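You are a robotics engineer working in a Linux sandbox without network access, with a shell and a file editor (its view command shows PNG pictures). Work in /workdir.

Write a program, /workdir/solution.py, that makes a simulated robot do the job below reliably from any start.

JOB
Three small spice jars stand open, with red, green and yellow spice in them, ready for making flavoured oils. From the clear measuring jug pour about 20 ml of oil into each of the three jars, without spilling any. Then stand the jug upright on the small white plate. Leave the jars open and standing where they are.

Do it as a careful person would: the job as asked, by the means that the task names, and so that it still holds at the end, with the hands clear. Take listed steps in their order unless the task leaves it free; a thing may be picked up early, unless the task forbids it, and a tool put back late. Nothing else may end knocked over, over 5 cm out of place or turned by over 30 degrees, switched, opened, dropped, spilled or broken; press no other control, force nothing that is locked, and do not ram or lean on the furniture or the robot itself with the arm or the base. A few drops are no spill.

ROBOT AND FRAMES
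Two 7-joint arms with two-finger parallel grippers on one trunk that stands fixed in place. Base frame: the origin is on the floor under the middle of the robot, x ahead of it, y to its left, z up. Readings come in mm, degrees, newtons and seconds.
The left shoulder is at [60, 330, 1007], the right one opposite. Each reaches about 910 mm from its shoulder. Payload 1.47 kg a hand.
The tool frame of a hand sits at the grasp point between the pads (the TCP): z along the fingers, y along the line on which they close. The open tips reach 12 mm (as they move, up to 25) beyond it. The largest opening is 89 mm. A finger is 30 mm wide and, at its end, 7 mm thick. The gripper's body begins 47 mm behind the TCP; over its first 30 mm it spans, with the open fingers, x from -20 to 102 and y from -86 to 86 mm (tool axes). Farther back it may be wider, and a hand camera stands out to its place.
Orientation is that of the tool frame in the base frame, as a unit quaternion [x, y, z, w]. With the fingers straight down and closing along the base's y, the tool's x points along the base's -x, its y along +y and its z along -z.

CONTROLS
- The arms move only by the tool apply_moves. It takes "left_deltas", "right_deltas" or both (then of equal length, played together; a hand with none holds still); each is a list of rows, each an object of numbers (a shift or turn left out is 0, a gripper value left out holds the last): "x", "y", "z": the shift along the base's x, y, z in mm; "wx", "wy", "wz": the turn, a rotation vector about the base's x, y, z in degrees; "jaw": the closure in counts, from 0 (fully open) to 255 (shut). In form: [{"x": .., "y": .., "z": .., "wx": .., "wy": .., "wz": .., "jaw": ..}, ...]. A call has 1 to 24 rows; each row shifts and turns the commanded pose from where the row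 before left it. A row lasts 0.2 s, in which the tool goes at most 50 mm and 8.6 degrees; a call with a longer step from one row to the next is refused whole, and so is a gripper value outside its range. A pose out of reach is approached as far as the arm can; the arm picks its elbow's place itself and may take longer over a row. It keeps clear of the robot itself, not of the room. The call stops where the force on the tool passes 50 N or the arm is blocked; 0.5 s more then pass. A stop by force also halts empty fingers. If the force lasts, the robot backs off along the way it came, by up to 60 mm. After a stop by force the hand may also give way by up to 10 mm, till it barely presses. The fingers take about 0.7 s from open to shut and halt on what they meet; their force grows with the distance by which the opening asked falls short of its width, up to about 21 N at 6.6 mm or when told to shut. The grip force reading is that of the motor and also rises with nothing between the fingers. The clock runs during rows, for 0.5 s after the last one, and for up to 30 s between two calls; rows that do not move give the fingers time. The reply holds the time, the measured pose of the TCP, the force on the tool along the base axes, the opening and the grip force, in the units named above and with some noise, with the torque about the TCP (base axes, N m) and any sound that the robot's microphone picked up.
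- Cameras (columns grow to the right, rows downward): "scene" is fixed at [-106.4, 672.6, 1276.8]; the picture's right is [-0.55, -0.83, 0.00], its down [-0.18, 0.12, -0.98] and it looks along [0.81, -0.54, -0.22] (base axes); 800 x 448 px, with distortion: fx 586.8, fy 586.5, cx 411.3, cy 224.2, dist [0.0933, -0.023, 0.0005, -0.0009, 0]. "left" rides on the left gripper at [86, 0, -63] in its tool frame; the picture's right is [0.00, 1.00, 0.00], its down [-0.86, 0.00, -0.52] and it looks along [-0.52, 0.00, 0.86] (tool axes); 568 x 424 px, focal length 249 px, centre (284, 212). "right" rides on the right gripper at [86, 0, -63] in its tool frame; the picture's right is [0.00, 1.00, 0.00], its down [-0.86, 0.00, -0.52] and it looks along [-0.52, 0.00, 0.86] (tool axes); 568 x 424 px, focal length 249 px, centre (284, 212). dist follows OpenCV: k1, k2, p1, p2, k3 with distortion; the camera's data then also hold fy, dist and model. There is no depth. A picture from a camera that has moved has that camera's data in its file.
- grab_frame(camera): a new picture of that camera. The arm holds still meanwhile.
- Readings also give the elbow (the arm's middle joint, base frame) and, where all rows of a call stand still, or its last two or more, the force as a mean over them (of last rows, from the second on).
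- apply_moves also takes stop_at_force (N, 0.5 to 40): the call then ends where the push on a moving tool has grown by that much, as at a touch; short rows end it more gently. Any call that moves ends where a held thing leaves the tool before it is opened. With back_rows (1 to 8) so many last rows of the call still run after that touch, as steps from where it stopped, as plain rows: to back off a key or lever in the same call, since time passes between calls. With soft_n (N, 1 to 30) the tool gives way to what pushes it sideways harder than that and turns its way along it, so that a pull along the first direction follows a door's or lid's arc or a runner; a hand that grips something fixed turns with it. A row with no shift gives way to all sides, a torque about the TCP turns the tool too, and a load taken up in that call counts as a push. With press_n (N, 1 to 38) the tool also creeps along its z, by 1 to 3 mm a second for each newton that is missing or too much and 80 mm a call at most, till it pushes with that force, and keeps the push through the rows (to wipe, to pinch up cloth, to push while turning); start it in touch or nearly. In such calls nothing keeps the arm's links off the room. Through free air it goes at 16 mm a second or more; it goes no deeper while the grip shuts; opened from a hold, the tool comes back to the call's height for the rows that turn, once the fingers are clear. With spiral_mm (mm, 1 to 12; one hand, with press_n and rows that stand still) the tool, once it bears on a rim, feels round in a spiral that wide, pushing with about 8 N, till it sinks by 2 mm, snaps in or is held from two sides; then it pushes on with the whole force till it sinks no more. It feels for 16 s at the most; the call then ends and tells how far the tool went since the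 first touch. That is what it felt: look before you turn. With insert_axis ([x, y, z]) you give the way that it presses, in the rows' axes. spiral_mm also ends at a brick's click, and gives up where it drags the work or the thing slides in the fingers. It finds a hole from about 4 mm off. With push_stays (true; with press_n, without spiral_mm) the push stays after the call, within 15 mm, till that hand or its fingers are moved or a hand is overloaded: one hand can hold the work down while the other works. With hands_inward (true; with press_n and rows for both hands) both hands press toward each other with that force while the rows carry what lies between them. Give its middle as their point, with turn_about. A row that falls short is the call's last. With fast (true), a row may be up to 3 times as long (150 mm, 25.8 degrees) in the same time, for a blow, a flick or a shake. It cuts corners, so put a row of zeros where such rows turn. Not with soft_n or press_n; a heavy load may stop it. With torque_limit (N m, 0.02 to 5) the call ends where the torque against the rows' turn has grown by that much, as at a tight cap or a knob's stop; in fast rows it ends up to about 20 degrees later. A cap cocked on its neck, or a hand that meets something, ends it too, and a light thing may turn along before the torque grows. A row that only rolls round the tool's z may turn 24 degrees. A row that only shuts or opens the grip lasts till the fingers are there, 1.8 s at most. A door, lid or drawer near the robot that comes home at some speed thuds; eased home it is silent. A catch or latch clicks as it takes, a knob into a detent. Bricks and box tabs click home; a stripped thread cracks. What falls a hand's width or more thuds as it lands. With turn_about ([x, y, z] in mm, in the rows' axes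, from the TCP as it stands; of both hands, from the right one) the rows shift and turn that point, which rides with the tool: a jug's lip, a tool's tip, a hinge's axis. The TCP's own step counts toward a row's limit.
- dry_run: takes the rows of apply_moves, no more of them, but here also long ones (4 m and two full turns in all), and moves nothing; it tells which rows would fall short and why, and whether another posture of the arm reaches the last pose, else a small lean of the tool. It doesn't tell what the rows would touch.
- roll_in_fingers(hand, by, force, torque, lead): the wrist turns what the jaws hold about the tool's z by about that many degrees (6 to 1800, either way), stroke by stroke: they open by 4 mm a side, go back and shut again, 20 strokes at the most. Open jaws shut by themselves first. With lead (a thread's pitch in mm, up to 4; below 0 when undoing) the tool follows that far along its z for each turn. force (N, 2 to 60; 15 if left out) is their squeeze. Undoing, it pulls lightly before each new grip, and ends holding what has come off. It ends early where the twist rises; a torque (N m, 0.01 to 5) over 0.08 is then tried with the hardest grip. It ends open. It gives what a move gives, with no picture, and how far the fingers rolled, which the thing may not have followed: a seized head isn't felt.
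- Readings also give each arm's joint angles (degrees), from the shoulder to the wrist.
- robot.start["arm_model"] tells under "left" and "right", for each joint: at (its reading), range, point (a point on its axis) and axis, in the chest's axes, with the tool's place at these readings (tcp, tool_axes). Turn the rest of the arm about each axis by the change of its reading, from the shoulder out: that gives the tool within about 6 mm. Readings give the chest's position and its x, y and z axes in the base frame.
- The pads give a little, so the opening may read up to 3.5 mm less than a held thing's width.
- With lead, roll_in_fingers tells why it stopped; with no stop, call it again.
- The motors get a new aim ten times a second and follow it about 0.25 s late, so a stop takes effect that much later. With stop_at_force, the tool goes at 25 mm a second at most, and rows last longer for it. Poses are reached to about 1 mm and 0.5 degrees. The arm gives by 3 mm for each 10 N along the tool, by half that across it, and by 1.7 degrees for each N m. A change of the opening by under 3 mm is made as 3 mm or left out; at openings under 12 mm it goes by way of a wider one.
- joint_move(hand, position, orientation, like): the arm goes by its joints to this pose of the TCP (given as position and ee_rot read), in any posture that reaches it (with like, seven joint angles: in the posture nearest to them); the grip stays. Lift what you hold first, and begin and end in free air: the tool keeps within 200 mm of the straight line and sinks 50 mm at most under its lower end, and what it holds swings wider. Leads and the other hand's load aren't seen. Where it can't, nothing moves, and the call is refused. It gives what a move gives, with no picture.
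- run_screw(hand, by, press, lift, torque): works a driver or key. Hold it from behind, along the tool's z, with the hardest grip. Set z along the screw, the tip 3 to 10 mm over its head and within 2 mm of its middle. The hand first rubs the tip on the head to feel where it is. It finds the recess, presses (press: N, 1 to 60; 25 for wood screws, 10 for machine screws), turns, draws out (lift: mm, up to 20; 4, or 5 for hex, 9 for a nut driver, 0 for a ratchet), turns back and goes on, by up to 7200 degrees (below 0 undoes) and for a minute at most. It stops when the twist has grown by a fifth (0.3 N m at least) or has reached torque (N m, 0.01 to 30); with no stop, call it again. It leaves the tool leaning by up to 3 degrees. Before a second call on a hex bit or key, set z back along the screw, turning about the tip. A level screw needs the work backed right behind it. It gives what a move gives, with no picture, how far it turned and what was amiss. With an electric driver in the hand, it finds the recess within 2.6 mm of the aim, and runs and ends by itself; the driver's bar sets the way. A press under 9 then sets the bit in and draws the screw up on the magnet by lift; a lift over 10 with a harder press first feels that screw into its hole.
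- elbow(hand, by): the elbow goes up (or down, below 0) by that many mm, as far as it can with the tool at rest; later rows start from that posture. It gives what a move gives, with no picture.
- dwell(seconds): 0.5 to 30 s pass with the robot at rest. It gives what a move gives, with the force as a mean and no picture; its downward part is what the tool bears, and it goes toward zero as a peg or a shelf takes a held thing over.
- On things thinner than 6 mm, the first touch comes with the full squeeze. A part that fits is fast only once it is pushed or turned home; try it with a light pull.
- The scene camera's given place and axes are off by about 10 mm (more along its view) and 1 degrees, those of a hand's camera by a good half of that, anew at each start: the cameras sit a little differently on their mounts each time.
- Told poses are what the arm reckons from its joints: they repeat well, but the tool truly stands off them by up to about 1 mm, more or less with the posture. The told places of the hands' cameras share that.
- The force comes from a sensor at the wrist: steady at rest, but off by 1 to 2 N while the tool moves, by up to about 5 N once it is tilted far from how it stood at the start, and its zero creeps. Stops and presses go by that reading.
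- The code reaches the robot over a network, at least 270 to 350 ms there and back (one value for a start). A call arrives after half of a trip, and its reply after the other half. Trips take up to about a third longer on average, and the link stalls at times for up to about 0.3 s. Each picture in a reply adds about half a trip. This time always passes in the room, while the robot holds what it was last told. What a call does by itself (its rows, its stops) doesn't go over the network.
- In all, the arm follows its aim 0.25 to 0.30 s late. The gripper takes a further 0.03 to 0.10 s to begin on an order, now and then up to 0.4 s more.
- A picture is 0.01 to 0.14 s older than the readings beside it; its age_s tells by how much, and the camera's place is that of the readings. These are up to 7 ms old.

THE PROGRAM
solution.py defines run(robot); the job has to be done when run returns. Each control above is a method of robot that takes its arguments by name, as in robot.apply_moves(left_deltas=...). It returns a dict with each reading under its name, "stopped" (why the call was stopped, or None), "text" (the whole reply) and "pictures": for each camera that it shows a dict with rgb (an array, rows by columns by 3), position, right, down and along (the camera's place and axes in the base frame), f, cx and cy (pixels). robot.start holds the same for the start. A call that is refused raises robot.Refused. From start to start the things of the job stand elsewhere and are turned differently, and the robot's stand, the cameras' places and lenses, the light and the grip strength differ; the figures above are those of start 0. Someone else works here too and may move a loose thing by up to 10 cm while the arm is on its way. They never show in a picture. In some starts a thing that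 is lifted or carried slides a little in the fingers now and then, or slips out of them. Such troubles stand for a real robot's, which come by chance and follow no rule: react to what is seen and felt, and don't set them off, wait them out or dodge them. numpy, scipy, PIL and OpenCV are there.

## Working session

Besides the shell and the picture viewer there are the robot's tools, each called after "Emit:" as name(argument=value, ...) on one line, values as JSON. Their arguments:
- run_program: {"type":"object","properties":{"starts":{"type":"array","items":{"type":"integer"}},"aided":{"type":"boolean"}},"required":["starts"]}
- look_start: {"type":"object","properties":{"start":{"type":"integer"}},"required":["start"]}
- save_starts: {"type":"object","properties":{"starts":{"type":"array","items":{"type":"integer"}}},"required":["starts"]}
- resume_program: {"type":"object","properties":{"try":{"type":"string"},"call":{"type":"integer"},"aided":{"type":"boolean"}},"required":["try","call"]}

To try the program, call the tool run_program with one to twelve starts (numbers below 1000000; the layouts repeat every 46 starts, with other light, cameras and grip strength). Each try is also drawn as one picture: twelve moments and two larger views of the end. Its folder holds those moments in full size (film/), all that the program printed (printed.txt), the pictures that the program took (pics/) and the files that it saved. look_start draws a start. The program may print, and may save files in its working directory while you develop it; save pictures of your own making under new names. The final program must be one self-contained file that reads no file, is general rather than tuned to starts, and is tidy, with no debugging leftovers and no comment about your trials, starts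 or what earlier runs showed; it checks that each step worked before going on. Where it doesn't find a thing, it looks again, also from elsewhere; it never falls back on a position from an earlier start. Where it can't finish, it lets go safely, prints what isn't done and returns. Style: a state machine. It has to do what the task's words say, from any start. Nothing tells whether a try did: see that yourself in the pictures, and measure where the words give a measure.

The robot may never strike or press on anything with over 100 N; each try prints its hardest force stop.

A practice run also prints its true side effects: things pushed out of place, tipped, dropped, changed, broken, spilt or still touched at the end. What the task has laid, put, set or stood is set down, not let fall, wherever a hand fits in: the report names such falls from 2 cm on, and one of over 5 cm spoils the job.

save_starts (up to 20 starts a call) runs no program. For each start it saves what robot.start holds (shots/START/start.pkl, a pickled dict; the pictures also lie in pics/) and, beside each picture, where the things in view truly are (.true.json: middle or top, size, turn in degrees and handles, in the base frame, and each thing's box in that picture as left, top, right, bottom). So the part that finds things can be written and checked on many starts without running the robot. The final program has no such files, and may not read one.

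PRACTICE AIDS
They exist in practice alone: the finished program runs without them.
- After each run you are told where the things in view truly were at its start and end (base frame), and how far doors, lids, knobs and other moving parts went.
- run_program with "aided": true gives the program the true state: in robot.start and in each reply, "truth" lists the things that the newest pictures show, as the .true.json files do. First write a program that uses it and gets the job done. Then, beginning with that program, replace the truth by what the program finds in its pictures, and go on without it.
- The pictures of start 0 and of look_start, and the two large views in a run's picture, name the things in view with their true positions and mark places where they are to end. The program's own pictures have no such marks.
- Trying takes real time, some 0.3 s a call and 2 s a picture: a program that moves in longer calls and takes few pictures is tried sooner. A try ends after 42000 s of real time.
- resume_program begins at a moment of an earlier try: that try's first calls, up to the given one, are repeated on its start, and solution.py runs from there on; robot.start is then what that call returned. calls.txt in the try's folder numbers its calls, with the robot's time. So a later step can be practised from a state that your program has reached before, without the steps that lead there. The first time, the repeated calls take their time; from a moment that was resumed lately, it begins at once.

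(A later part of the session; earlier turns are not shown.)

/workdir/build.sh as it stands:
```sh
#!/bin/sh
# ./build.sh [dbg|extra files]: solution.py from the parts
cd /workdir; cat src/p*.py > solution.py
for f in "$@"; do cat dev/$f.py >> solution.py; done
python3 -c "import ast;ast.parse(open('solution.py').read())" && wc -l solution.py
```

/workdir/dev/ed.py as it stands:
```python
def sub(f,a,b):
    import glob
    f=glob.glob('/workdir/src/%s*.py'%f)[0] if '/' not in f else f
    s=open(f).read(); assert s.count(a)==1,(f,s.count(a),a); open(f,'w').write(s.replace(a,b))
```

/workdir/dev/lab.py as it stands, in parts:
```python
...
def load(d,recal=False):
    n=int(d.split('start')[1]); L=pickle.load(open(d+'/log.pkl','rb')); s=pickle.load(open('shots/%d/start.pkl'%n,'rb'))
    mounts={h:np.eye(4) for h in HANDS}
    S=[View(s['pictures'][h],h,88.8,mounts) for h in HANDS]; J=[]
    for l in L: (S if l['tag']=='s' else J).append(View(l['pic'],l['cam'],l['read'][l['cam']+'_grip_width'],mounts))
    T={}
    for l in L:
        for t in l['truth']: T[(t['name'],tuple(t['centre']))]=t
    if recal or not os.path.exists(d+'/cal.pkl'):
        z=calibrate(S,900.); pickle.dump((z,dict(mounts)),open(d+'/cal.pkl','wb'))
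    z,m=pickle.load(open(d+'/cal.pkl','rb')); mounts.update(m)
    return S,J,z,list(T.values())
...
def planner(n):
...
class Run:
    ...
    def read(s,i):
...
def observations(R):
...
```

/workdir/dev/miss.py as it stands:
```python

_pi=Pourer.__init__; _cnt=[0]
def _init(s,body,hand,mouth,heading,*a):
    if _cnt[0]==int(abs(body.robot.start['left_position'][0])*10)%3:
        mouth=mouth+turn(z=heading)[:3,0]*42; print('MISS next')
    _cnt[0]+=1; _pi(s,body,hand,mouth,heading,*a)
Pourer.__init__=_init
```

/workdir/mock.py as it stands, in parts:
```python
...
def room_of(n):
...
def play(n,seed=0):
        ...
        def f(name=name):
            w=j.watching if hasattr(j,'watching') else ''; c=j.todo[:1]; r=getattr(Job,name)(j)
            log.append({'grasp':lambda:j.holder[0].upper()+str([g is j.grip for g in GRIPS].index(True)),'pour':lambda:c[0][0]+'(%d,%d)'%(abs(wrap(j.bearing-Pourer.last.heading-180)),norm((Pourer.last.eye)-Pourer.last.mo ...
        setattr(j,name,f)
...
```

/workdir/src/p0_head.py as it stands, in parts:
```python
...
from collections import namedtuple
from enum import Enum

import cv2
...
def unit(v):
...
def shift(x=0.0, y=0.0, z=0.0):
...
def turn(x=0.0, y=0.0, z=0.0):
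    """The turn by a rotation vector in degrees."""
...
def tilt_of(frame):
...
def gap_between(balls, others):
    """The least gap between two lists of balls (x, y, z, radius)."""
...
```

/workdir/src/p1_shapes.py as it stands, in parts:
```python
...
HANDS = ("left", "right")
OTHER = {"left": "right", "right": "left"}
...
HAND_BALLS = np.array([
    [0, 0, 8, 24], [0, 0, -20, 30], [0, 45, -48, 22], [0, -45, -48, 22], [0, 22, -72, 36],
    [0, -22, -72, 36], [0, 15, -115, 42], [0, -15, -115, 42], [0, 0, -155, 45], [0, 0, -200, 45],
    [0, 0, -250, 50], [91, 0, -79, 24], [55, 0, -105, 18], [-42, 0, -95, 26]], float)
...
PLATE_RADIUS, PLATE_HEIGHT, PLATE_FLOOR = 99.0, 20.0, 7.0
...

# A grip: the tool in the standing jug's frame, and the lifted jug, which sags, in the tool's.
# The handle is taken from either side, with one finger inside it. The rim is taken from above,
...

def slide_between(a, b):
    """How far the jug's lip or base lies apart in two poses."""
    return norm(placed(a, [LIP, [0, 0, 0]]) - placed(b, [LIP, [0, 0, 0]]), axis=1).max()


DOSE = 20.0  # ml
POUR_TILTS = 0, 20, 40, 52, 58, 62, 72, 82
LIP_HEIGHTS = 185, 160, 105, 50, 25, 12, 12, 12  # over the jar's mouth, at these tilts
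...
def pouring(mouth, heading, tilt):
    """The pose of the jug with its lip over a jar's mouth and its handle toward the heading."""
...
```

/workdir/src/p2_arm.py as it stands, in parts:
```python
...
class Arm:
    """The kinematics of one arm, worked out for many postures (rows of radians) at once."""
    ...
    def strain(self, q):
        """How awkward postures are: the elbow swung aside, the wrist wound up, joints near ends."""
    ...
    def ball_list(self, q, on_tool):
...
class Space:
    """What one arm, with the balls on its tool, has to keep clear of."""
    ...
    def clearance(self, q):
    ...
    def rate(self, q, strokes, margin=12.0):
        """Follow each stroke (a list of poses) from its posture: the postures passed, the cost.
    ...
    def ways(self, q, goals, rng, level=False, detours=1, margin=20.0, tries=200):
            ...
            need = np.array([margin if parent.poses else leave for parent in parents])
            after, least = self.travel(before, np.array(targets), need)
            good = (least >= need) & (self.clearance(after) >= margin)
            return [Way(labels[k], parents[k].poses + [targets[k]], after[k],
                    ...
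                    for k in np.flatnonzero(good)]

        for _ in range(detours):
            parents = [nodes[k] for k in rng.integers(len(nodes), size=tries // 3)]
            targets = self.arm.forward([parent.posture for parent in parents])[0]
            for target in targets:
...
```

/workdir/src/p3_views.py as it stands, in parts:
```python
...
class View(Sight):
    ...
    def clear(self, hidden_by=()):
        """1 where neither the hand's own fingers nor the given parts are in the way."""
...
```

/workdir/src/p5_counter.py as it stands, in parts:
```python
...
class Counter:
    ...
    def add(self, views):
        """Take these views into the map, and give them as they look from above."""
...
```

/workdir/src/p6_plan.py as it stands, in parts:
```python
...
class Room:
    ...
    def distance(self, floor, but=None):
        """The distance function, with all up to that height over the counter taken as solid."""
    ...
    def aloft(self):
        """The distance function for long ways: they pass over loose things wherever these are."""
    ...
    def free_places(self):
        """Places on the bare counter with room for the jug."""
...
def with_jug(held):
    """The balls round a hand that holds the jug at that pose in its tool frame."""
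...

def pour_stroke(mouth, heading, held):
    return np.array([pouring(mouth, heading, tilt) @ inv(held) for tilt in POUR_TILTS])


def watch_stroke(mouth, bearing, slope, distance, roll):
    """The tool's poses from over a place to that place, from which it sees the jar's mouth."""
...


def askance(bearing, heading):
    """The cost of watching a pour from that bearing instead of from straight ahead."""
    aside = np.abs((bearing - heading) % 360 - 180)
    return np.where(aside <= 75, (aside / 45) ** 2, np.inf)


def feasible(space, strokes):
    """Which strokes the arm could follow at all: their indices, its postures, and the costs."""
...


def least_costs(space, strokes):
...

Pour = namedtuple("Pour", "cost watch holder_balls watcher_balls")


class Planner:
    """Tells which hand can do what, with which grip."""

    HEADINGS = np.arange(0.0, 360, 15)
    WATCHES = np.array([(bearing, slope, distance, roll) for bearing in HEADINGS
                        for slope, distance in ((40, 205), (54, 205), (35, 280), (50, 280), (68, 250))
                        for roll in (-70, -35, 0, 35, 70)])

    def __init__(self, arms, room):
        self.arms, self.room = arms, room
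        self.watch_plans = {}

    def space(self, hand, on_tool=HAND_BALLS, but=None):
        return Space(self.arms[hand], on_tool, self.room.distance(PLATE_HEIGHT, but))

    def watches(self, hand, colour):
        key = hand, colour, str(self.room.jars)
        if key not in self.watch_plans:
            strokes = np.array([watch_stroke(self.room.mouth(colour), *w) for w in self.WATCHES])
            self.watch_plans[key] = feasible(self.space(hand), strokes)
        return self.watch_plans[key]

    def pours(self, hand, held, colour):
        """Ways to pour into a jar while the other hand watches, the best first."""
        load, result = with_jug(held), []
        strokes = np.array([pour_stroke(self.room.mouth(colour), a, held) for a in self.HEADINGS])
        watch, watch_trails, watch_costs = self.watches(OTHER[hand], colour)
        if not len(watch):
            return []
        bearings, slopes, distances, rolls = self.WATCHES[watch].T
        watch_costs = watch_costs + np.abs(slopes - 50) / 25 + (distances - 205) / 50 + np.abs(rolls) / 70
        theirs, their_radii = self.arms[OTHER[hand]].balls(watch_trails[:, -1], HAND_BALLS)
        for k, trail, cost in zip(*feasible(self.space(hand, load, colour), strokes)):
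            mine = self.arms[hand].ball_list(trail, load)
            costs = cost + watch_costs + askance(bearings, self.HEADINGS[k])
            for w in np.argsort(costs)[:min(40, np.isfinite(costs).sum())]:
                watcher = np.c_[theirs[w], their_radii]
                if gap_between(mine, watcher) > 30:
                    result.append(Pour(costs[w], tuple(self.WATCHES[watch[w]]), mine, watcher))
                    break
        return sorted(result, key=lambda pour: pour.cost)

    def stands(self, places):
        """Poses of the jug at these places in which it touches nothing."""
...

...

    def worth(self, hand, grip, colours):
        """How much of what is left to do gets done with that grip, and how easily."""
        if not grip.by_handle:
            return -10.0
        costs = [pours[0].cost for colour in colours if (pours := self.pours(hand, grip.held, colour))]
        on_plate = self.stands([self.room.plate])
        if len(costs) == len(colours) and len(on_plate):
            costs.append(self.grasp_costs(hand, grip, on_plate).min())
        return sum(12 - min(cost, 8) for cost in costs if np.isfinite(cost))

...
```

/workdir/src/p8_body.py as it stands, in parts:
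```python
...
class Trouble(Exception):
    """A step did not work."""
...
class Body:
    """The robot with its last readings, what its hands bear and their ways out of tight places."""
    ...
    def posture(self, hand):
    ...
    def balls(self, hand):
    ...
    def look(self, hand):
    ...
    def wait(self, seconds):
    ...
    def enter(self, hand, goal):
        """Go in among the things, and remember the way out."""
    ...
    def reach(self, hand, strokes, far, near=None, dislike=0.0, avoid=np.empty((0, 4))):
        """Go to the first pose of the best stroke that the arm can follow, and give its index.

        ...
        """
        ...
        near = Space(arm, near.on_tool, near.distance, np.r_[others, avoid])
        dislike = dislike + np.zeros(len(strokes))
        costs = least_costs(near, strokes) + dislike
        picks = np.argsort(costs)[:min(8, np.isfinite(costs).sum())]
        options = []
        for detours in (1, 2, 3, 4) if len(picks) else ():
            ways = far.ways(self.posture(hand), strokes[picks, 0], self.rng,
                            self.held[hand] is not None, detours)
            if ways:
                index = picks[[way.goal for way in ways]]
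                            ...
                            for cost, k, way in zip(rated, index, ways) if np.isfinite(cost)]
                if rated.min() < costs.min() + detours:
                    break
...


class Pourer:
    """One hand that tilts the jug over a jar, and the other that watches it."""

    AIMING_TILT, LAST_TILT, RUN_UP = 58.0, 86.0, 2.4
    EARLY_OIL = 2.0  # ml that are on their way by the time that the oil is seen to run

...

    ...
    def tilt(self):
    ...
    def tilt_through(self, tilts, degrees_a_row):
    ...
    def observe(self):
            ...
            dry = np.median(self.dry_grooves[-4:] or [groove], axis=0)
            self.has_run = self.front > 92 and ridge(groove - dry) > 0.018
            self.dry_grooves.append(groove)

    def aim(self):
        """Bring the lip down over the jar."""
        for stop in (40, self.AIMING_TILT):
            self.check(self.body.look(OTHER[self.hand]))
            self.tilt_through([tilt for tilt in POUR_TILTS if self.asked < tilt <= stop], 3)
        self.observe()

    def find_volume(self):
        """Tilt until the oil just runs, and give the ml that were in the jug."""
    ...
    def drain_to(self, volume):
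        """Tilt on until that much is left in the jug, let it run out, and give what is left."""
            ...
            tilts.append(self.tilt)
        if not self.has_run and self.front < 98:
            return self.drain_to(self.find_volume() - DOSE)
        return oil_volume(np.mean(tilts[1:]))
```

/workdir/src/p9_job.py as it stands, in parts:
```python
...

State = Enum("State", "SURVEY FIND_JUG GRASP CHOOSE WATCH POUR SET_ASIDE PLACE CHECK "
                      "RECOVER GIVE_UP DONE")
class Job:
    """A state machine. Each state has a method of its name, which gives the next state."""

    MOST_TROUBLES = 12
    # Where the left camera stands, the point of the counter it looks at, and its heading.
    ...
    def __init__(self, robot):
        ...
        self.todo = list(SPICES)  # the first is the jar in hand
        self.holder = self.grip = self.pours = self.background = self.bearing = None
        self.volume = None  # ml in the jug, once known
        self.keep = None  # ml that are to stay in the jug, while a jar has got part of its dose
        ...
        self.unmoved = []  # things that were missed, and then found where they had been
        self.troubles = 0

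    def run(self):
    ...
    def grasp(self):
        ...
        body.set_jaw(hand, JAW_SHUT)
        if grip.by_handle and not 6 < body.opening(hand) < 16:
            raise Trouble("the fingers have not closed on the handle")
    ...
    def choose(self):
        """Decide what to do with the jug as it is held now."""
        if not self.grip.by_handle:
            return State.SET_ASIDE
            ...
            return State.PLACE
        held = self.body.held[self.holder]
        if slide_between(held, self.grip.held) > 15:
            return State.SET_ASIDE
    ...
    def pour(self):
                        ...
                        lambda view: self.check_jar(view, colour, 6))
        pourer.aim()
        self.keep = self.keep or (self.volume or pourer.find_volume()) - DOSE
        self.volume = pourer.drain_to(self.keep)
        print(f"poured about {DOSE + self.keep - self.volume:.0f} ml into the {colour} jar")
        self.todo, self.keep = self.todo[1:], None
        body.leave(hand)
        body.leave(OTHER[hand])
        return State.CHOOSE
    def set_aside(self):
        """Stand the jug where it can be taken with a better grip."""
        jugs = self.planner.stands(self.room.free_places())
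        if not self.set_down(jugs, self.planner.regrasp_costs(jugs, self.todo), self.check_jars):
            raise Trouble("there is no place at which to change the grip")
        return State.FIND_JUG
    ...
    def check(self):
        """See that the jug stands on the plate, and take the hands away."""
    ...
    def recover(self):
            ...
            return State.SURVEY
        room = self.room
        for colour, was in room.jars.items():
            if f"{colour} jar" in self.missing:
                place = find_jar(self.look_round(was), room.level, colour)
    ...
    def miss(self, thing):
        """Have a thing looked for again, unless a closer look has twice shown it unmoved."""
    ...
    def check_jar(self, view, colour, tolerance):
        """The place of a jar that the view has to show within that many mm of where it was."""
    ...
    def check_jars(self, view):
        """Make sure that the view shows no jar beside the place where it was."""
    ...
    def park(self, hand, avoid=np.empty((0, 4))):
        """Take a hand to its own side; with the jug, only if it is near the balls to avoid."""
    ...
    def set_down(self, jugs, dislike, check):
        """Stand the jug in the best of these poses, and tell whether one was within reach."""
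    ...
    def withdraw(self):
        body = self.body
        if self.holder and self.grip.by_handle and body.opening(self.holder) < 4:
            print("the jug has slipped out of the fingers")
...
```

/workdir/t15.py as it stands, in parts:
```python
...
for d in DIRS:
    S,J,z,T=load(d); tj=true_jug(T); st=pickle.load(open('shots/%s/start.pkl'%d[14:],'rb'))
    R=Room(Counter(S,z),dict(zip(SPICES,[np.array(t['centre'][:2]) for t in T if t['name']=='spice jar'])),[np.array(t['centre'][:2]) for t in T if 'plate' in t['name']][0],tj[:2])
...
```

View /workdir/v/a.png

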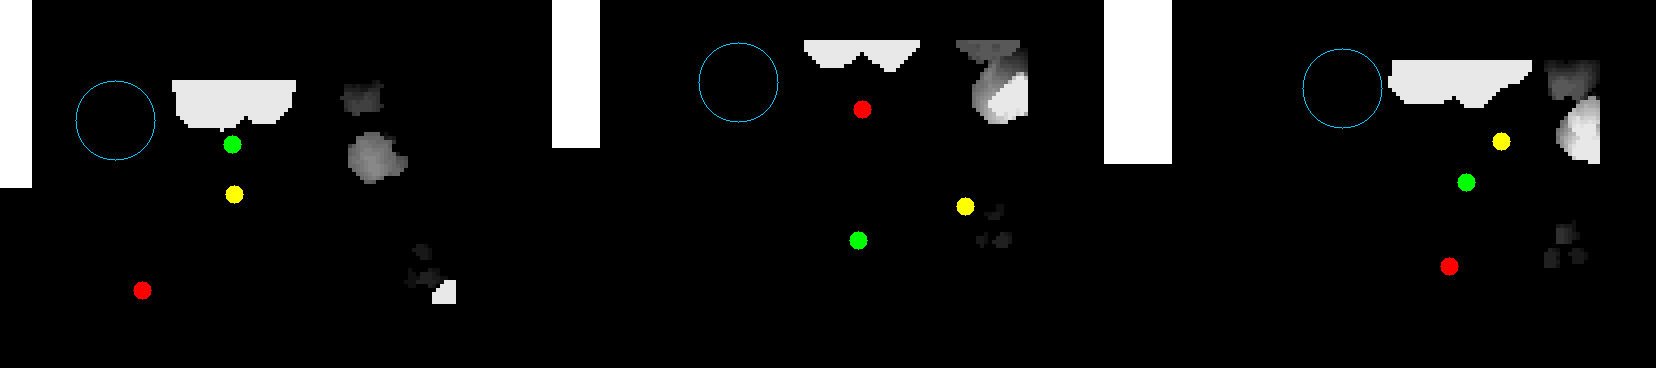

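```bash
cd /workdir && export OMP_NUM_THREADS=1 OPENBLAS_NUM_THREADS=1; cp -r src bak/src_032b; python3 - <<'E'
exec(open('dev/ed.py').read())
def between(f,a,b,new):
    s=open(f).read(); i=s.index(a); j=s.index(b,i); open(f,'w').write(s[:i]+new+s[j:])
P='src/p6_plan.py'; J='src/p9_job.py'
between(P,'def pour_stroke','def watch_stroke','''def pour_stroke(mouth, heading, held, shoulder):
    """The tool's poses from where the jug waits, high up and out of the picture, to full tilt."""
    poses = [pouring(mouth, heading, tilt) @ inv(held) for tilt in POUR_TILTS]
    return np.array([shift(*60 * unit((shoulder - mouth)[:2]), 115) @ poses[0], *poses])


''')
between(P,'def askance','def feasible','''def askance(bearing, heading):
    """By how many degrees a view from that bearing is off the front of the spout."""
    return np.abs((bearing - heading) % 360 - 180)


''')
between(P,'Pour = namedtuple','    def stands','''class Planner:
    """Tells which hand can do what, with which grip."""

    HEADINGS = np.arange(0.0, 360, 15)
    WATCHES = np.array([(bearing, *view, roll) for bearing in HEADINGS for roll in range(-70, 71, 35)
                        for view in ((40, 205), (54, 205), (35, 280), (50, 280), (68, 250), (38, 350))])

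    def __init__(self, arms, room):
        self.arms, self.room = arms, room
        self.watch_plans = {}
        self.ruled_out = set()  # hands, grips and colours for which there has been no way

    def space(self, hand, on_tool=HAND_BALLS, but=None):
        return Space(self.arms[hand], on_tool, self.room.distance(PLATE_HEIGHT, but))

    def watch_strokes(self, colour):
        return np.array([watch_stroke(self.room.mouth(colour), *watch) for watch in self.WATCHES])

    def pour_strokes(self, hand, held, colour):
        mouth, shoulder = self.room.mouth(colour), self.arms[hand].shoulder
        return np.array([pour_stroke(mouth, heading, held, shoulder) for heading in self.HEADINGS])

    def view_costs(self, heading):
        """How poorly each way of watching shows a pour with that heading."""
        bearings, slopes, distances, rolls = self.WATCHES.T
        aside = askance(bearings, heading)
        costs = (aside / 45) ** 2 + abs(slopes - 50) / 25 + (distances - 205) / 50 + abs(rolls) / 70
        return np.where(aside <= 105, costs, np.inf)

    def pour_costs(self, hand, grip, colour):
        """For each heading, the cost of pouring into a jar while the other hand watches."""
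        key, watcher = (hand, colour, str(self.room.jars)), OTHER[hand]
        if key not in self.watch_plans:
            self.watch_plans[key] = feasible(self.space(watcher), self.watch_strokes(colour))
        watch, watch_trails, watch_costs = self.watch_plans[key]
        load, least = with_jug(grip.held), np.full(len(self.HEADINGS), np.inf)
        if not len(watch) or (hand, id(grip), colour) in self.ruled_out:
            return least
        theirs, radii = self.arms[watcher].balls(watch_trails[:, -1], HAND_BALLS)
        strokes = self.pour_strokes(hand, grip.held, colour)
        for k, trail, cost in zip(*feasible(self.space(hand, load, colour), strokes)):
            mine = self.arms[hand].ball_list(trail, load)
            costs = cost + watch_costs + self.view_costs(self.HEADINGS[k])[watch]
            for w in np.argsort(costs)[:min(100, (costs < least[k]).sum())]:
                if gap_between(mine, np.c_[theirs[w], radii]) > 30:
                    least[k] = costs[w]
                    break
        return least

''')
sub('p6','''        costs = [pours[0].cost for colour in colours if (pours := self.pours(hand, grip.held, colour))]
''','''        costs = [self.pour_costs(hand, grip, colour).min() for colour in colours]
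''')
sub('p6','if len(costs) == len(colours) and len(on_plate):','if np.isfinite(costs).all() and len(on_plate):')
between(J,'        held = self.body.held[self.holder]\n        if slide','        pourer.aim()','''        if slide_between(self.body.held[self.holder], self.grip.held) > 15:
            return State.SET_ASIDE
        options = {colour: self.planner.pour_costs(self.holder, self.grip, colour)
                   for colour in self.todo[:1 if self.keep else None]}
        colour = min(options, key=lambda colour: options[colour].min())
        self.todo.sort(key=colour.__ne__)
        self.costs = options[colour]
        return State.APPROACH if np.isfinite(self.costs.min()) else State.SET_ASIDE

    def approach(self):
        """Carry the jug to where it waits, high over the jar."""
        body, colour, hand = self.body, self.todo[0], self.holder
        strokes = self.planner.pour_strokes(hand, self.grip.held, colour)
        space = self.planner.space(hand, with_jug(self.grip.held), colour)
        self.park(OTHER[hand])
        chosen = body.reach(hand, strokes, self.room.aloft(), space, self.costs)
        if chosen is None:
            self.planner.ruled_out.add((hand, id(self.grip), colour))
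            return State.CHOOSE
        trail = space.rate([body.posture(hand)], strokes[[chosen]], -np.inf)[0][0]
        self.swept = body.arms[hand].ball_list(trail, body.load(hand)) + [0, 0, 0, 12]
        self.heading, self.costs[chosen] = Planner.HEADINGS[chosen], np.inf
        return State.WATCH

    def watch(self):
        """Bring the free hand's camera to the jar, and measure the jar's place from there."""
        body, room, colour, watcher = self.body, self.room, self.todo[0], OTHER[self.holder]
        strokes, costs = self.planner.watch_strokes(colour), self.planner.view_costs(self.heading)
        frontal = askance(Planner.WATCHES[:, 0], self.heading) <= 45
        if self.volume is None:
            costs[~frontal] = np.inf
        chosen = body.reach(watcher, strokes, room.aloft(), self.planner.space(watcher), costs,
                            self.swept)
        if chosen is None:
            return State.APPROACH
        self.check_jars(body.look(watcher))
        body.enter(watcher, strokes[chosen, 1])
        body.wait(1.0)
        self.background, self.sees_oil = body.look(watcher), frontal[chosen]
        room.jars[colour] = self.check_jar(self.background, colour, 10)
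        return State.POUR

    def pour(self):
        """Pour one dose into the jar that is being watched."""
        body, colour, hand = self.body, self.todo[0], self.holder
        pourer = Pourer(body, hand, self.room.mouth(colour), self.heading, self.background,
                        lambda view: self.check_jar(view, colour, 6))
''')
sub('p9','''        self.volume = pourer.drain_to(self.keep)
''','''        self.volume = pourer.drain_to(self.keep)
        if self.sees_oil and not pourer.has_run and pourer.front < 95:
            self.keep = pourer.find_volume() - DOSE
            self.volume = pourer.drain_to(self.keep)
''')
sub('p8','''        if not self.has_run and self.front < 98:
            return self.drain_to(self.find_volume() - DOSE)
''','')
sub('p8','self.front > 92 and','self.front > 95 and')
sub('p9','''CHOOSE WATCH POUR SET_ASIDE PLACE CHECK "''','''CHOOSE APPROACH WATCH POUR SET_ASIDE PLACE CHECK "''')
sub('p9','''        self.holder = self.grip = self.pours = self.background = self.bearing = None
''','''        self.holder = self.grip = None
        self.costs = self.heading = self.swept = self.background = self.sees_oil = None  # of a pour
''')
sub('p9','''        room = self.room
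        for colour, was''','''        room = self.room
        self.planner.ruled_out.clear()
        for colour, was''')
sub('p8','''        for stop in (40, self.AIMING_TILT):
            self.check(self.body.look(OTHER[self.hand]))
            self.tilt_through([tilt for tilt in POUR_TILTS if self.asked < tilt <= stop], 3)
''','''        for tilts in (POUR_TILTS[:3], POUR_TILTS[3:5]):
            self.check(self.body.look(OTHER[self.hand]))
            self.tilt_through(tilts, 3)
''')
sub('p8','AIMING_TILT, LAST_TILT, RUN_UP = 58.0, 86.0, 2.4','LAST_TILT, RUN_UP = 86.0, 2.4')
between('src/p8_body.py','        dislike = dislike + np.zeros','            ways = far','''        dislike = dislike + np.zeros(len(strokes))
        costs, allowed = dislike.copy(), np.isfinite(dislike)
        if allowed.any():
            costs[allowed] += least_costs(near, strokes[allowed])
        ranking, options = np.argsort(costs)[:np.isfinite(costs).sum()], []
        for detours in (1, 2, 3, 4) if len(ranking) else ():
            picks = ranking[:6 * detours ** 2]
''')
sub('mock.py',"j.bearing-Pourer.last.heading-180","np.degrees(np.arctan2(*(Pourer.last.eye-Pourer.last.mouth)[1::-1]))-Pourer.last.heading-180")
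E
cat > mocks.sh <<'E'
export OMP_NUM_THREADS=1 OPENBLAS_NUM_THREADS=1
echo "$@" | xargs -n $(( ($#+1)/2 )) -P2 python3 mock.py 2>&1 | sort -n
E
sh mocks.sh 5 8 16 28 31 32 7 1 11 45 0 4 34 2 3 13 23 44
```

```text
                                                                                                                                           ^^^^^^^^^
                                                                                                                                           ^^^^^^^^^
                           ~~~~^^^^^^^^^^^^^^^^^^^^^^^^^^^^^^^^^^^^^^
                           ~~~~^^^^^^^^^^^^^^^^^^^^^^^^^^^^^^^^^^^^^^
               ~~~~~~~~~~~~~~~~~~~~~~~~~~~~~~~~~~~~~~~~~~~~~~~~~~~~~~~~~~~~~~~~~~~~~~~~~~~~~~~~~~~~~~~~~~~~~~~~~~~~~~~~~~~~~~~~~~~~~~~~~~~~~~~~~~~~~~~~~~~~~~~~~~~~~~~~~~~~~~~~~~~~~~~~~~~~~~~~~~~~~~~~~~~~~~~~~~~~~~~~~~~~~~~~~~~~~~~~~~~~~~~~~~~~~~~~^^
               ~~~~~~~~~~~~~~~~~~~~~~~~~~~~~~~~~~~~~~~~~~~~~~~~~~~~~~~~~~~~~~~~~~~~~~~~~~~~~~~~~~~~~~~~~~~~~~~~~~~~~~~~~~~~~~~~~~~~~~~~~~~~~~~~~~~~~~~~~~~~~~~~~~~~~~~~~~~~~~~~~~~~~~~~~~~~~~~~~~~~~~~~~~~~~~~~~~~~~~~~~~~~~~~~~~~~~~~~~~~~~~~~~~~~~~~~^^
    for n in sys.argv[1:]: play(int(n),int(os.environ.get('SEED',0)))
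    for n in sys.argv[1:]: play(int(n),int(os.environ.get('SEED',0)))
    j.run(); del globals()['print']; print(n,'OK ' if j.ok else 'BAD',' '.join(l for k,l in enumerate(log) if l!=log[k-1] or not k)[:200],'| carry',F.carry,'cpu',round(time.time()-t),flush=True); return j
    j.run(); del globals()['print']; print(n,'OK ' if j.ok else 'BAD',' '.join(l for k,l in enumerate(log) if l!=log[k-1] or not k)[:200],'| carry',F.carry,'cpu',round(time.time()-t),flush=True); return j
    log.append({'grasp':lambda:j.holder[0].upper()+str([g is j.grip for g in GRIPS].index(True)),'pour':lambda:c[0][0]+'(%d,%d)'%(abs(wrap(j.bearing-Pourer.last.heading-180)),norm((Pourer.last.eye)-Pourer.last.mouth)),'set_aside':lambda:'_'}[name]()); return r
    log.append({'grasp':lambda:j.holder[0].upper()+str([g is j.grip for g in GRIPS].index(True)),'pour':lambda:c[0][0]+'(%d,%d)'%(abs(wrap(j.bearing-Pourer.last.heading-180)),norm((Pourer.last.eye)-Pourer.last.mouth)),'set_aside':lambda:'_'}[name]()); return r
    log.append({'grasp':lambda:j.holder[0].upper()+str([g is j.grip for g in GRIPS].index(True)),'pour':lambda:c[0][0]+'(%d,%d)'%(abs(wrap(j.bearing-Pourer.last.heading-180)),norm((Pourer.last.eye)-Pourer.last.mouth)),'set_aside':lambda:'_'}[name]()); return r
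    log.append({'grasp':lambda:j.holder[0].upper()+str([g is j.grip for g in GRIPS].index(True)),'pour':lambda:c[0][0]+'(%d,%d)'%(abs(wrap(j.bearing-Pourer.last.heading-180)),norm((Pourer.last.eye)-Pourer.last.mouth)),'set_aside':lambda:'_'}[name]()); return r
    ~~~~~^^
    ~~~~~^^
  File "/workdir/mock.py", line 31, in <lambda>
  File "/workdir/mock.py", line 31, in <lambda>
  File "/workdir/mock.py", line 31, in f
  File "/workdir/mock.py", line 31, in f
  File "/workdir/mock.py", line 33, in play
  File "/workdir/mock.py", line 33, in play
  File "/workdir/mock.py", line 38, in <module>
  File "/workdir/mock.py", line 38, in <module>
  File "sol", line 1320, in run
  File "sol", line 1320, in run
AttributeError: 'Job' object has no attribute 'bearing'. Did you mean: 'heading'?
AttributeError: 'Job' object has no attribute 'bearing'. Did you mean: 'heading'?
Traceback (most recent call last):
Traceback (most recent call last):Traceback (most recent call last):
  File "<stdin>", line 155, in <module>
  File "<string>", line 3, in sub
IndexError: list index out of range
```

```bash
cd /workdir && python3 - <<'E'
exec(open('dev/ed.py').read())
sub('./mock.py',"j.bearing-Pourer.last.heading-180","np.degrees(np.arctan2(*(Pourer.last.eye-Pourer.last.mouth)[1::-1]))-Pourer.last.heading-180")
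sub('p9','''        self.todo, self.keep = self.todo[1:], None
''','''        self.todo, self.keep = self.todo[1:], None
        self.planner.ruled_out.clear()
''')
sub('p9','''        jugs = self.planner.stands(self.room.free_places())
        if not self.set_down(jugs, self.planner.regrasp''','''        self.regrasps += 1
        if self.regrasps > self.MOST_REGRASPS:
            return State.GIVE_UP
        jugs = self.planner.stands(self.room.free_places())
        if not self.set_down(jugs, self.planner.regrasp''')
sub('p9','MOST_TROUBLES = 12','MOST_TROUBLES, MOST_REGRASPS = 14, 10')
sub('p9','self.troubles = 0\n','self.troubles = self.regrasps = 0\n')
E
sed -i 's/| sort -n/| cut -c1-220 | sort -sn/' mocks.sh; sh mocks.sh 5 8 16 28 31 32 7 1 11 45 0 4 34 2 3 13 23 44
```

```text
0 OK  L1 g(15,204) r(15,204) y(90,279) | carry 446 cpu 6
1 OK  L0 r(0,205) g(14,205) y(0,205) | carry 452 cpu 6
2 OK  L4 _ L1 r(45,204) _ R0 y(60,204) g(60,279) | carry 490 cpu 13
3 OK  L0 g(0,205) r(0,205) y(0,204) | carry 443 cpu 5
4 OK  L0 r(0,204) g(15,205) y(15,205) | carry 414 cpu 6
5 BAD L4 _ L0 r(15,205) y(14,204) !SET_ASIDE: there is no p _ !not done: oil for the gr | carry 377 cpu 11
7 OK  L0 r(0,205) g(0,204) y(30,280) | carry 405 cpu 5
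8 OK  R1 g(0,205) y(0,204) r(14,205) | carry 460 cpu 7
11 OK  L1 r(15,204) g(15,204) y(90,279) | carry 420 cpu 5
13 OK  L0 g(0,205) y(0,204) r(0,204) | carry 416 cpu 6
16 OK  L4 _ L0 r(14,205) g(0,205) _ L1 y(15,204) | carry 564 cpu 14
23 OK  L0 y(0,205) r(0,204) g(0,204) | carry 456 cpu 7
28 BAD R1 g(0,205) y(0,280) !SET_ASIDE: there is no p _ !not done: oil for the re | carry 296 cpu 16
31 OK  R1 r(0,205) g(45,205) y(44,350) _ L1 | carry 491 cpu 8
32 OK  L0 y(14,204) g(15,205) r(44,204) | carry 435 cpu 4
34 OK  L0 y(15,205) r(14,204) g(15,205) | carry 411 cpu 6
44 OK  L0 y(0,205) g(0,205) r(14,204) | carry 438 cpu 6
45 OK  L0 r(0,205) g(0,204) y(0,204) | carry 432 cpu 7
```

```bash
cd /workdir && export OMP_NUM_THREADS=1 OPENBLAS_NUM_THREADS=1; cat >> dev/ed.py <<'E'
def between(f,a,b,new):
    import glob
    f=glob.glob('/workdir/src/%s*.py'%f)[0]; s=open(f).read(); i=s.index(a); j=s.index(b,i); open(f,'w').write(s[:i]+new+s[j:])
E
python3 - <<'E'
exec(open('dev/ed.py').read())
sub('p6','aside <= 105','aside <= 135')
between('p6','    def pour_costs','    def stands','''    def remembered(self, key, work_out):
        """A result that holds for as long as the jars stay where they are."""
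        key = *key, str(self.room.jars)
        if key not in self.memory:
            self.memory[key] = work_out()
        return self.memory[key]

    def rate_pours(self, hand, grip, colour):
        """For each heading, the cost of pouring into a jar while the other hand watches."""
        load, watcher, least = with_jug(grip.held), OTHER[hand], np.full(len(self.HEADINGS), np.inf)
        watch, watch_trails, watch_costs = self.remembered(
            (watcher, colour), lambda: feasible(self.space(watcher), self.watch_strokes(colour)))
        if not len(watch):
            return least
        theirs, radii = self.arms[watcher].balls(watch_trails[:, -1], HAND_BALLS)
        strokes = self.pour_strokes(hand, grip.held, colour)
        for k, trail, cost in zip(*feasible(self.space(hand, load, colour), strokes)):
            mine = self.arms[hand].ball_list(trail, load)
            costs = cost + watch_costs + self.view_costs(self.HEADINGS[k])[watch]
            for w in np.argsort(costs)[:min(150, (costs < least[k]).sum())]:
                if gap_between(mine, np.c_[theirs[w], radii]) > 30:
                    least[k] = costs[w]
                    break
        return least

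    def pour_costs(self, hand, grip, colour):
        """The costs of the pours with one grip; infinite if another grip does much better."""
        options = {key: self.remembered(key, lambda: self.rate_pours(*key))
                   for key in product(HANDS, HANDLE_GRIPS, [colour]) if key not in self.ruled_out}
        costs = options.get((hand, grip, colour), np.full(len(self.HEADINGS), np.inf))
        beaten = any(other.min() + self.leniency < costs.min() for other in options.values())
        return np.where(beaten, np.inf, costs)

''')
sub('p6','''        self.watch_plans = {}
''','''        self.memory, self.leniency = {}, 4.0
''')
sub('p0','from enum import Enum\n','from dataclasses import dataclass\nfrom enum import Enum\nfrom itertools import product\n')
between('p1','# A grip: the tool','def slide_between','''
@dataclass(eq=False)
class Grip:
    tool: np.ndarray  # the tool in the standing jug's frame
    held: np.ndarray  # the lifted jug, which sags, in the tool's frame


# The handle is taken from either side, with one finger inside it. The rim is taken from above,
# only to bring the handle within reach.
BAR = shift(96.5, 0, 88)
HANDLE_GRIPS = [Grip(BAR @ tool, inv(tool) @ turn(y=-1.9) @ inv(BAR))
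                for tool in (turn(z=side) @ turn(y=-115) @ shift(z=-16) for side in (90, -90))]
RIM_GRIPS = [Grip(tool, inv(tool))
             for tool in (turn(z=side) @ shift(58, 0, 137) @ turn(y=183) @ turn(z=roll)
                          for side in (90, -90) for roll in (90, -90))]
GRIPS = HANDLE_GRIPS + RIM_GRIPS


''')
sub('p6','if not grip.by_handle:','if grip in RIM_GRIPS:')
sub('p9','if not self.grip.by_handle:','if self.grip in RIM_GRIPS:')
sub('p9','if grip.by_handle and','if grip in HANDLE_GRIPS and')
sub('p9','self.grip.by_handle and','self.grip in HANDLE_GRIPS and')
sub('p9','id(self.grip)','self.grip')
sub('p9','''            raise Trouble("there is no place at''','''            self.planner.leniency += 4
            raise Trouble("there is no place at''')
E
sh mocks.sh 5 0 11 2; cat > t34.py <<'E'
exec(open('mock.py').read())
room,st=room_of(28); P=Planner({h:Arm(st,h) for h in HANDS},room); c='red'
for h in HANDS:
  for g in (0,1):
    S=P.pour_strokes(h,GRIPS[g].held,c); sp=P.space(h,with_jug(GRIPS[g].held),c)
    for a,b in((0,9),(1,9),(3,9),(0,8)):
        k,tr,co=feasible(sp,S[:,a:b]); print(h,g,a,b,P.HEADINGS[k],co.round(1),Space(sp.arm,sp.on_tool,room.distance(105)).clearance(tr[:,0]).round() if len(k) else '')
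E
python3 t34.py
```

```text
0 OK  R1 g(0,204) y(30,205) r(14,205) _ L1 | carry 483 cpu 8
2 OK  L4 _ L1 r(45,204) _ R0 y(60,204) g(60,279) | carry 490 cpu 11
5 OK  L4 _ L1 y(45,204) r(60,204) g(120,279) | carry 483 cpu 8
11 OK  L1 r(15,204) g(15,204) _ L0 y(15,204) | carry 448 cpu 8
left 0 0 9 [] [] 
left 0 1 9 [75.] [4.2] [30.]
left 0 3 9 [] [] 
left 0 0 8 [75. 75.] [2.  1.9] [98. 98.]
left 1 0 9 [] [] 
left 1 1 9 [] [] 
left 1 3 9 [] [] 
left 1 0 8 [225.] [1.7] [122.]
right 0 0 9 [105. 105. 120. 135. 135. 135. 150. 150. 150. 150.] [1.4 1.7 1.7 0.6 0.6 0.9 2.1 2.3 2.1 2.5] [138. 135. 145. 145. 145. 145. 145. 145. 145. 145.]
right 0 1 9 [105. 105. 105. 105. 120. 120. 120. 135. 135. 150. 150.] [1.4 1.4 2.  1.  2.2 1.6 0.7 2.9 0.6 2.1 2.1] [30. 30. 30. 30. 30. 30. 30. 30. 30. 30. 30.]
right 0 3 9 [ 90.  90.  90. 105. 105. 105. 105. 120. 120. 135. 135. 150.] [0.6 0.8 1.1 1.4 1.4 1.7 1.8 1.3 0.7 0.6 0.6 2.1] [-1. -1. -1. -1. -1. -1. -1. -1. -1. -1. -1. -1.]
right 0 0 8 [105. 105. 120. 135. 135. 135. 150. 150. 150. 150.] [1.  1.2 1.6 0.6 0.6 0.8 0.5 0.7 0.5 1.1] [138. 135. 145. 145. 145. 145. 145. 145. 145. 145.]
right 1 0 9 [255. 255. 270. 285. 285.] [2.  0.6 1.2 2.3 2.5] [131. 131. 110.  93.  93.]
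right 1 1 9 [255. 270. 270. 270. 285. 285. 285.] [0.6 1.1 2.2 2.2 1.4 2.2 2.3] [30. 30. 30. 30. 29. 29. 29.]
right 1 3 9 [255. 255. 270. 270. 285. 285. 285.] [0.6 0.6 0.7 0.9 2.6 2.3 2.3] [-1. -1. -1. -1. -1. -1. -1.]
right 1 0 8 [240. 240. 240. 255. 255. 270. 285. 285.] [1.3 0.7 0.5 2.  0.6 1.2 1.9 2. ] [145. 145. 145. 131. 131. 110.  93.  93.]
```

```bash
cd /workdir && export OMP_NUM_THREADS=1 OPENBLAS_NUM_THREADS=1; cat > t35.py <<'E'
exec(open('mock.py').read()); P=print
_w=Space.ways; _r=Body.reach
def ways(s,q,g,*a):
    w=_w(s,q,g,*a); L.append((len(g),len(w),np.degrees(w[0].posture).round().astype(int).tolist() if w else round(s.clearance(q)[0]))); return w
def reach(b,h,S,far,near=None,*a,**k):
    global L; L=[]; r=_r(b,h,S,far,near,*a,**k)
    if r is None:
        P(h,len(S),np.degrees(b.posture(h)).round(),L)
        if near and len(S)<30: k,tr,co=feasible(near,S); P(k,np.degrees(tr[:,[0,-1]]).round().astype(int).reshape(-1,14))
    return r
Space.ways=ways; Body.reach=reach; Job.MOST_TROUBLES=0
play(int(sys.argv[1]),int(sys.argv[2]))
E
python3 t35.py 28 0
```

```text
right 24 [-13. -23.  11. 131. 114. -24. -98.] [(3, 0, 30), (3, 0, 30), (3, 0, 30), (3, 0, 30)]
[17 17 18 19 19] [[ -58    9   71   94  -62   33   63    5   44   41   64 -115   81   17]
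 [   8    3   -1   95  -48   26   57   30   38   -5   63  -88   65   20]
 [   4   10    0   91   -9   14   12   52   40  -52   74  -70   27   23]
 [   1   20    2   75   31   23  -33   56   55  -71   82    6   -9  -35]
 [ -15   21   22   76   16   21  -24   56   54  -75   81  -20   -9  -10]]
right 358 [-13. -23.  11. 131. 114. -24. -98.] []
28 BAD R1 g(0,205) y(0,280) !SET_ASIDE: there is no p !not done: oil for the re | carry 303 cpu 7
```

```bash
cd /workdir && python3 - <<'E'
exec(open('dev/ed.py').read())
sub('p1','62, 72, 82','62, 70, 79')
sub('p2','''            parents = [nodes[k] for k in rng.integers(len(nodes), size=tries // 3)]
''','''            easy_first = np.argsort(self.arm.strain(np.array([node.posture for node in nodes])))
            ranks = (len(nodes) * rng.random(tries // 3) ** 3).astype(int)
            parents = [nodes[k] for k in easy_first[ranks]]
''')
sub('p8','for detours in (1, 2, 3, 4) if','for detours in (1, 2, 4, 8) if')
sub('p8','ranking[:6 * detours ** 2]','ranking[:8 * detours]')
sub('p8','rated.min() < costs.min() + detours:','rated.min() < costs.min() + detours:')
sub('p6','''        self.ruled_out = set()  # hands, grips and colours for which there has been no way
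''','''        self.dead_ends = []  # hand, grip and colour, for each time that there was no way
''')
between('p6','        options = {key: self.remembered','        beaten =','''        options = {key: self.remembered(key, lambda: self.rate_pours(*key))
                   + 3 * self.dead_ends.count(key) for key in product(HANDS, HANDLE_GRIPS, [colour])}
        costs = options[hand, grip, colour]
''')
sub('p6','sum(12 - min(cost, 8) for cost','sum(100 / (8 + cost) for cost')
sub('p6',' for cost in costs if np.isfinite(cost))',' for cost in costs)')
s=open('src/p9_job.py').read().replace('        self.planner.ruled_out.clear()\n','')
open('src/p9_job.py','w').write(s)
sub('p9','''            self.planner.ruled_out.add((hand, self.grip, colour))
            return State.CHOOSE
''','''            self.planner.dead_ends.append((hand, self.grip, colour))
            return State.SET_ASIDE
''')
E
A="5 8 16 28 31 32 7 1 11 45 0 4 34 2 3 13 23 44"; sh mocks.sh $A; SEED=1 sh mocks.sh 5 28 31 16 2 0;  SEED=2 sh mocks.sh 5 28 31 16 2 0
```

```text
0 OK  R1 g(15,205) y(15,205) r(0,205) _ L1 | carry 485 cpu 7
1 OK  L0 r(0,205) g(14,205) y(0,205) | carry 458 cpu 6
2 OK  L4 _ L1 r(15,204) y(60,204) g(45,204) | carry 479 cpu 8
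3 OK  L0 g(0,205) r(15,205) y(15,204) | carry 437 cpu 6
4 OK  L0 r(0,204) g(15,205) y(15,205) | carry 406 cpu 6
5 OK  L4 _ L0 r(15,205) _ L0 y(0,205) g(30,279) | carry 536 cpu 11
7 OK  L0 r(0,204) g(0,204) y(30,280) | carry 407 cpu 6
8 OK  R1 g(15,204) y(15,205) r(14,205) | carry 477 cpu 7
11 OK  L1 r(15,204) g(15,204) _ L0 y(15,205) | carry 448 cpu 7
13 OK  L0 y(0,204) g(15,205) r(15,204) | carry 417 cpu 6
16 OK  L4 _ L0 r(14,205) y(0,204) g(0,205) | carry 507 cpu 8
23 OK  L0 y(0,205) r(0,204) g(0,204) | carry 453 cpu 7
28 OK  R1 g(0,205) y(0,280) _ R1 r(15,205) _ L1 | carry 498 cpu 11
31 OK  R1 r(0,205) g(0,205) y(45,350) _ L1 | carry 480 cpu 8
32 OK  L0 y(0,204) g(15,205) r(29,204) | carry 443 cpu 5
34 OK  L0 y(15,205) r(0,204) g(15,205) | carry 412 cpu 6
44 OK  L0 y(0,205) g(14,205) r(14,205) | carry 435 cpu 7
45 OK  L0 r(15,205) g(15,204) y(0,204) | carry 439 cpu 6
0 OK  R1 g(0,204) y(15,205) r(0,205) _ L1 | carry 478 cpu 8
2 OK  L4 _ L1 r(15,204) y(60,204) g(45,204) | carry 491 cpu 8
5 OK  L4 _ L0 r(0,205) y(0,204) g(30,279) | carry 492 cpu 8
16 OK  L4 _ L0 r(14,205) y(0,204) g(0,205) | carry 507 cpu 9
28 OK  R1 g(0,205) y(0,205) r(29,204) _ L1 | carry 498 cpu 8
31 OK  R1 r(0,205) g(0,205) y(45,350) _ L1 | carry 491 cpu 7
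0 OK  R1 g(0,205) y(15,205) r(0,205) _ L1 | carry 483 cpu 9
2 OK  L4 _ L1 r(15,204) y(60,204) g(45,204) | carry 486 cpu 8
5 OK  L4 _ L0 r(15,205) y(0,205) g(30,279) | carry 502 cpu 8
16 OK  L4 _ L0 r(14,205) _ L1 y(15,204) g(30,204) | carry 535 cpu 11
28 OK  R1 g(0,205) y(0,280) _ R1 !SET_ASIDE: there is no p _ R1 r(29,204) _ L1 | carry 543 cpu 16
31 OK  R1 r(0,205) g(0,205) y(45,350) _ L1 | carry 473 cpu 8
```

```bash
cd /workdir && cat > mkmiss.py <<'E'
import pickle,sys
T={tuple(pickle.load(open('shots/%s/start.pkl'%a.split(':')[0],'rb'))['pictures']['scene']['position']):int(a.split(':')[1]) for a in sys.argv[1:]}
open('dev/miss.py','w').write('''
_pi=Pourer.__init__; _T=%r
def _init(s,body,hand,mouth,heading,*a):
    p=body.robot.start['pictures']['scene']['position']
    if any(norm(np.subtract(p,k))<.5 and v==3-len(_J.todo) for k,v in _T.items()):
        mouth=mouth+turn(z=heading)[:3,0]*42; print('MISS next')
    _pi(s,body,hand,mouth,heading,*a)
Pourer.__init__=_init
'''%{tuple(map(float,k)):v for k,v in T.items()}); print(len(T))
E
python3 mkmiss.py 6:0 9:0 10:0 12:1 14:2 15:1 17:0; ./build.sh dbg miss; cp -r src bak/src_033
cat > t36.py <<'E'
# replay one recorded pour's pictures through the new Pourer
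exec(open('dev/lab.py').read())
R=Run('022_start44'); O=observations(R); P=[o for o in O if o['bg']==O[0]['bg']]
class B:
    held={'left':P[0]['held']}; way_out={}; T=P[0]['tool']; o=P[0]
    def tool(s,h): return s.o['tool']
    def move(s,h,g,*a): t=tilt_of(g[-1]@s.held[h]); s.o=min(P,key=lambda o:abs(o['tilt']-t)); print(round(t,2),end=' ')
    def wait(s,t): pass
    def look(s,h): return R.view(s.o['i'])
p=Pourer(B(),'left',P[0]['mouth'],P[0]['heading'],R.view(P[0]['bg']),lambda v:0); p.aim(); v=p.find_volume(); print('V',v); print(p.drain_to(v-20))
E
python3 t36.py
```

```text
7
1714 solution.py
40.0 58.0 61.13 61.13 62.8 63.84 64.76 65.35 65.86 66.3 66.74 67.16 67.51 67.86 68.21 68.56 68.91 V 144.96216112847392
69.62 70.49 70.44 70.4 70.35 123.89486568658661
```

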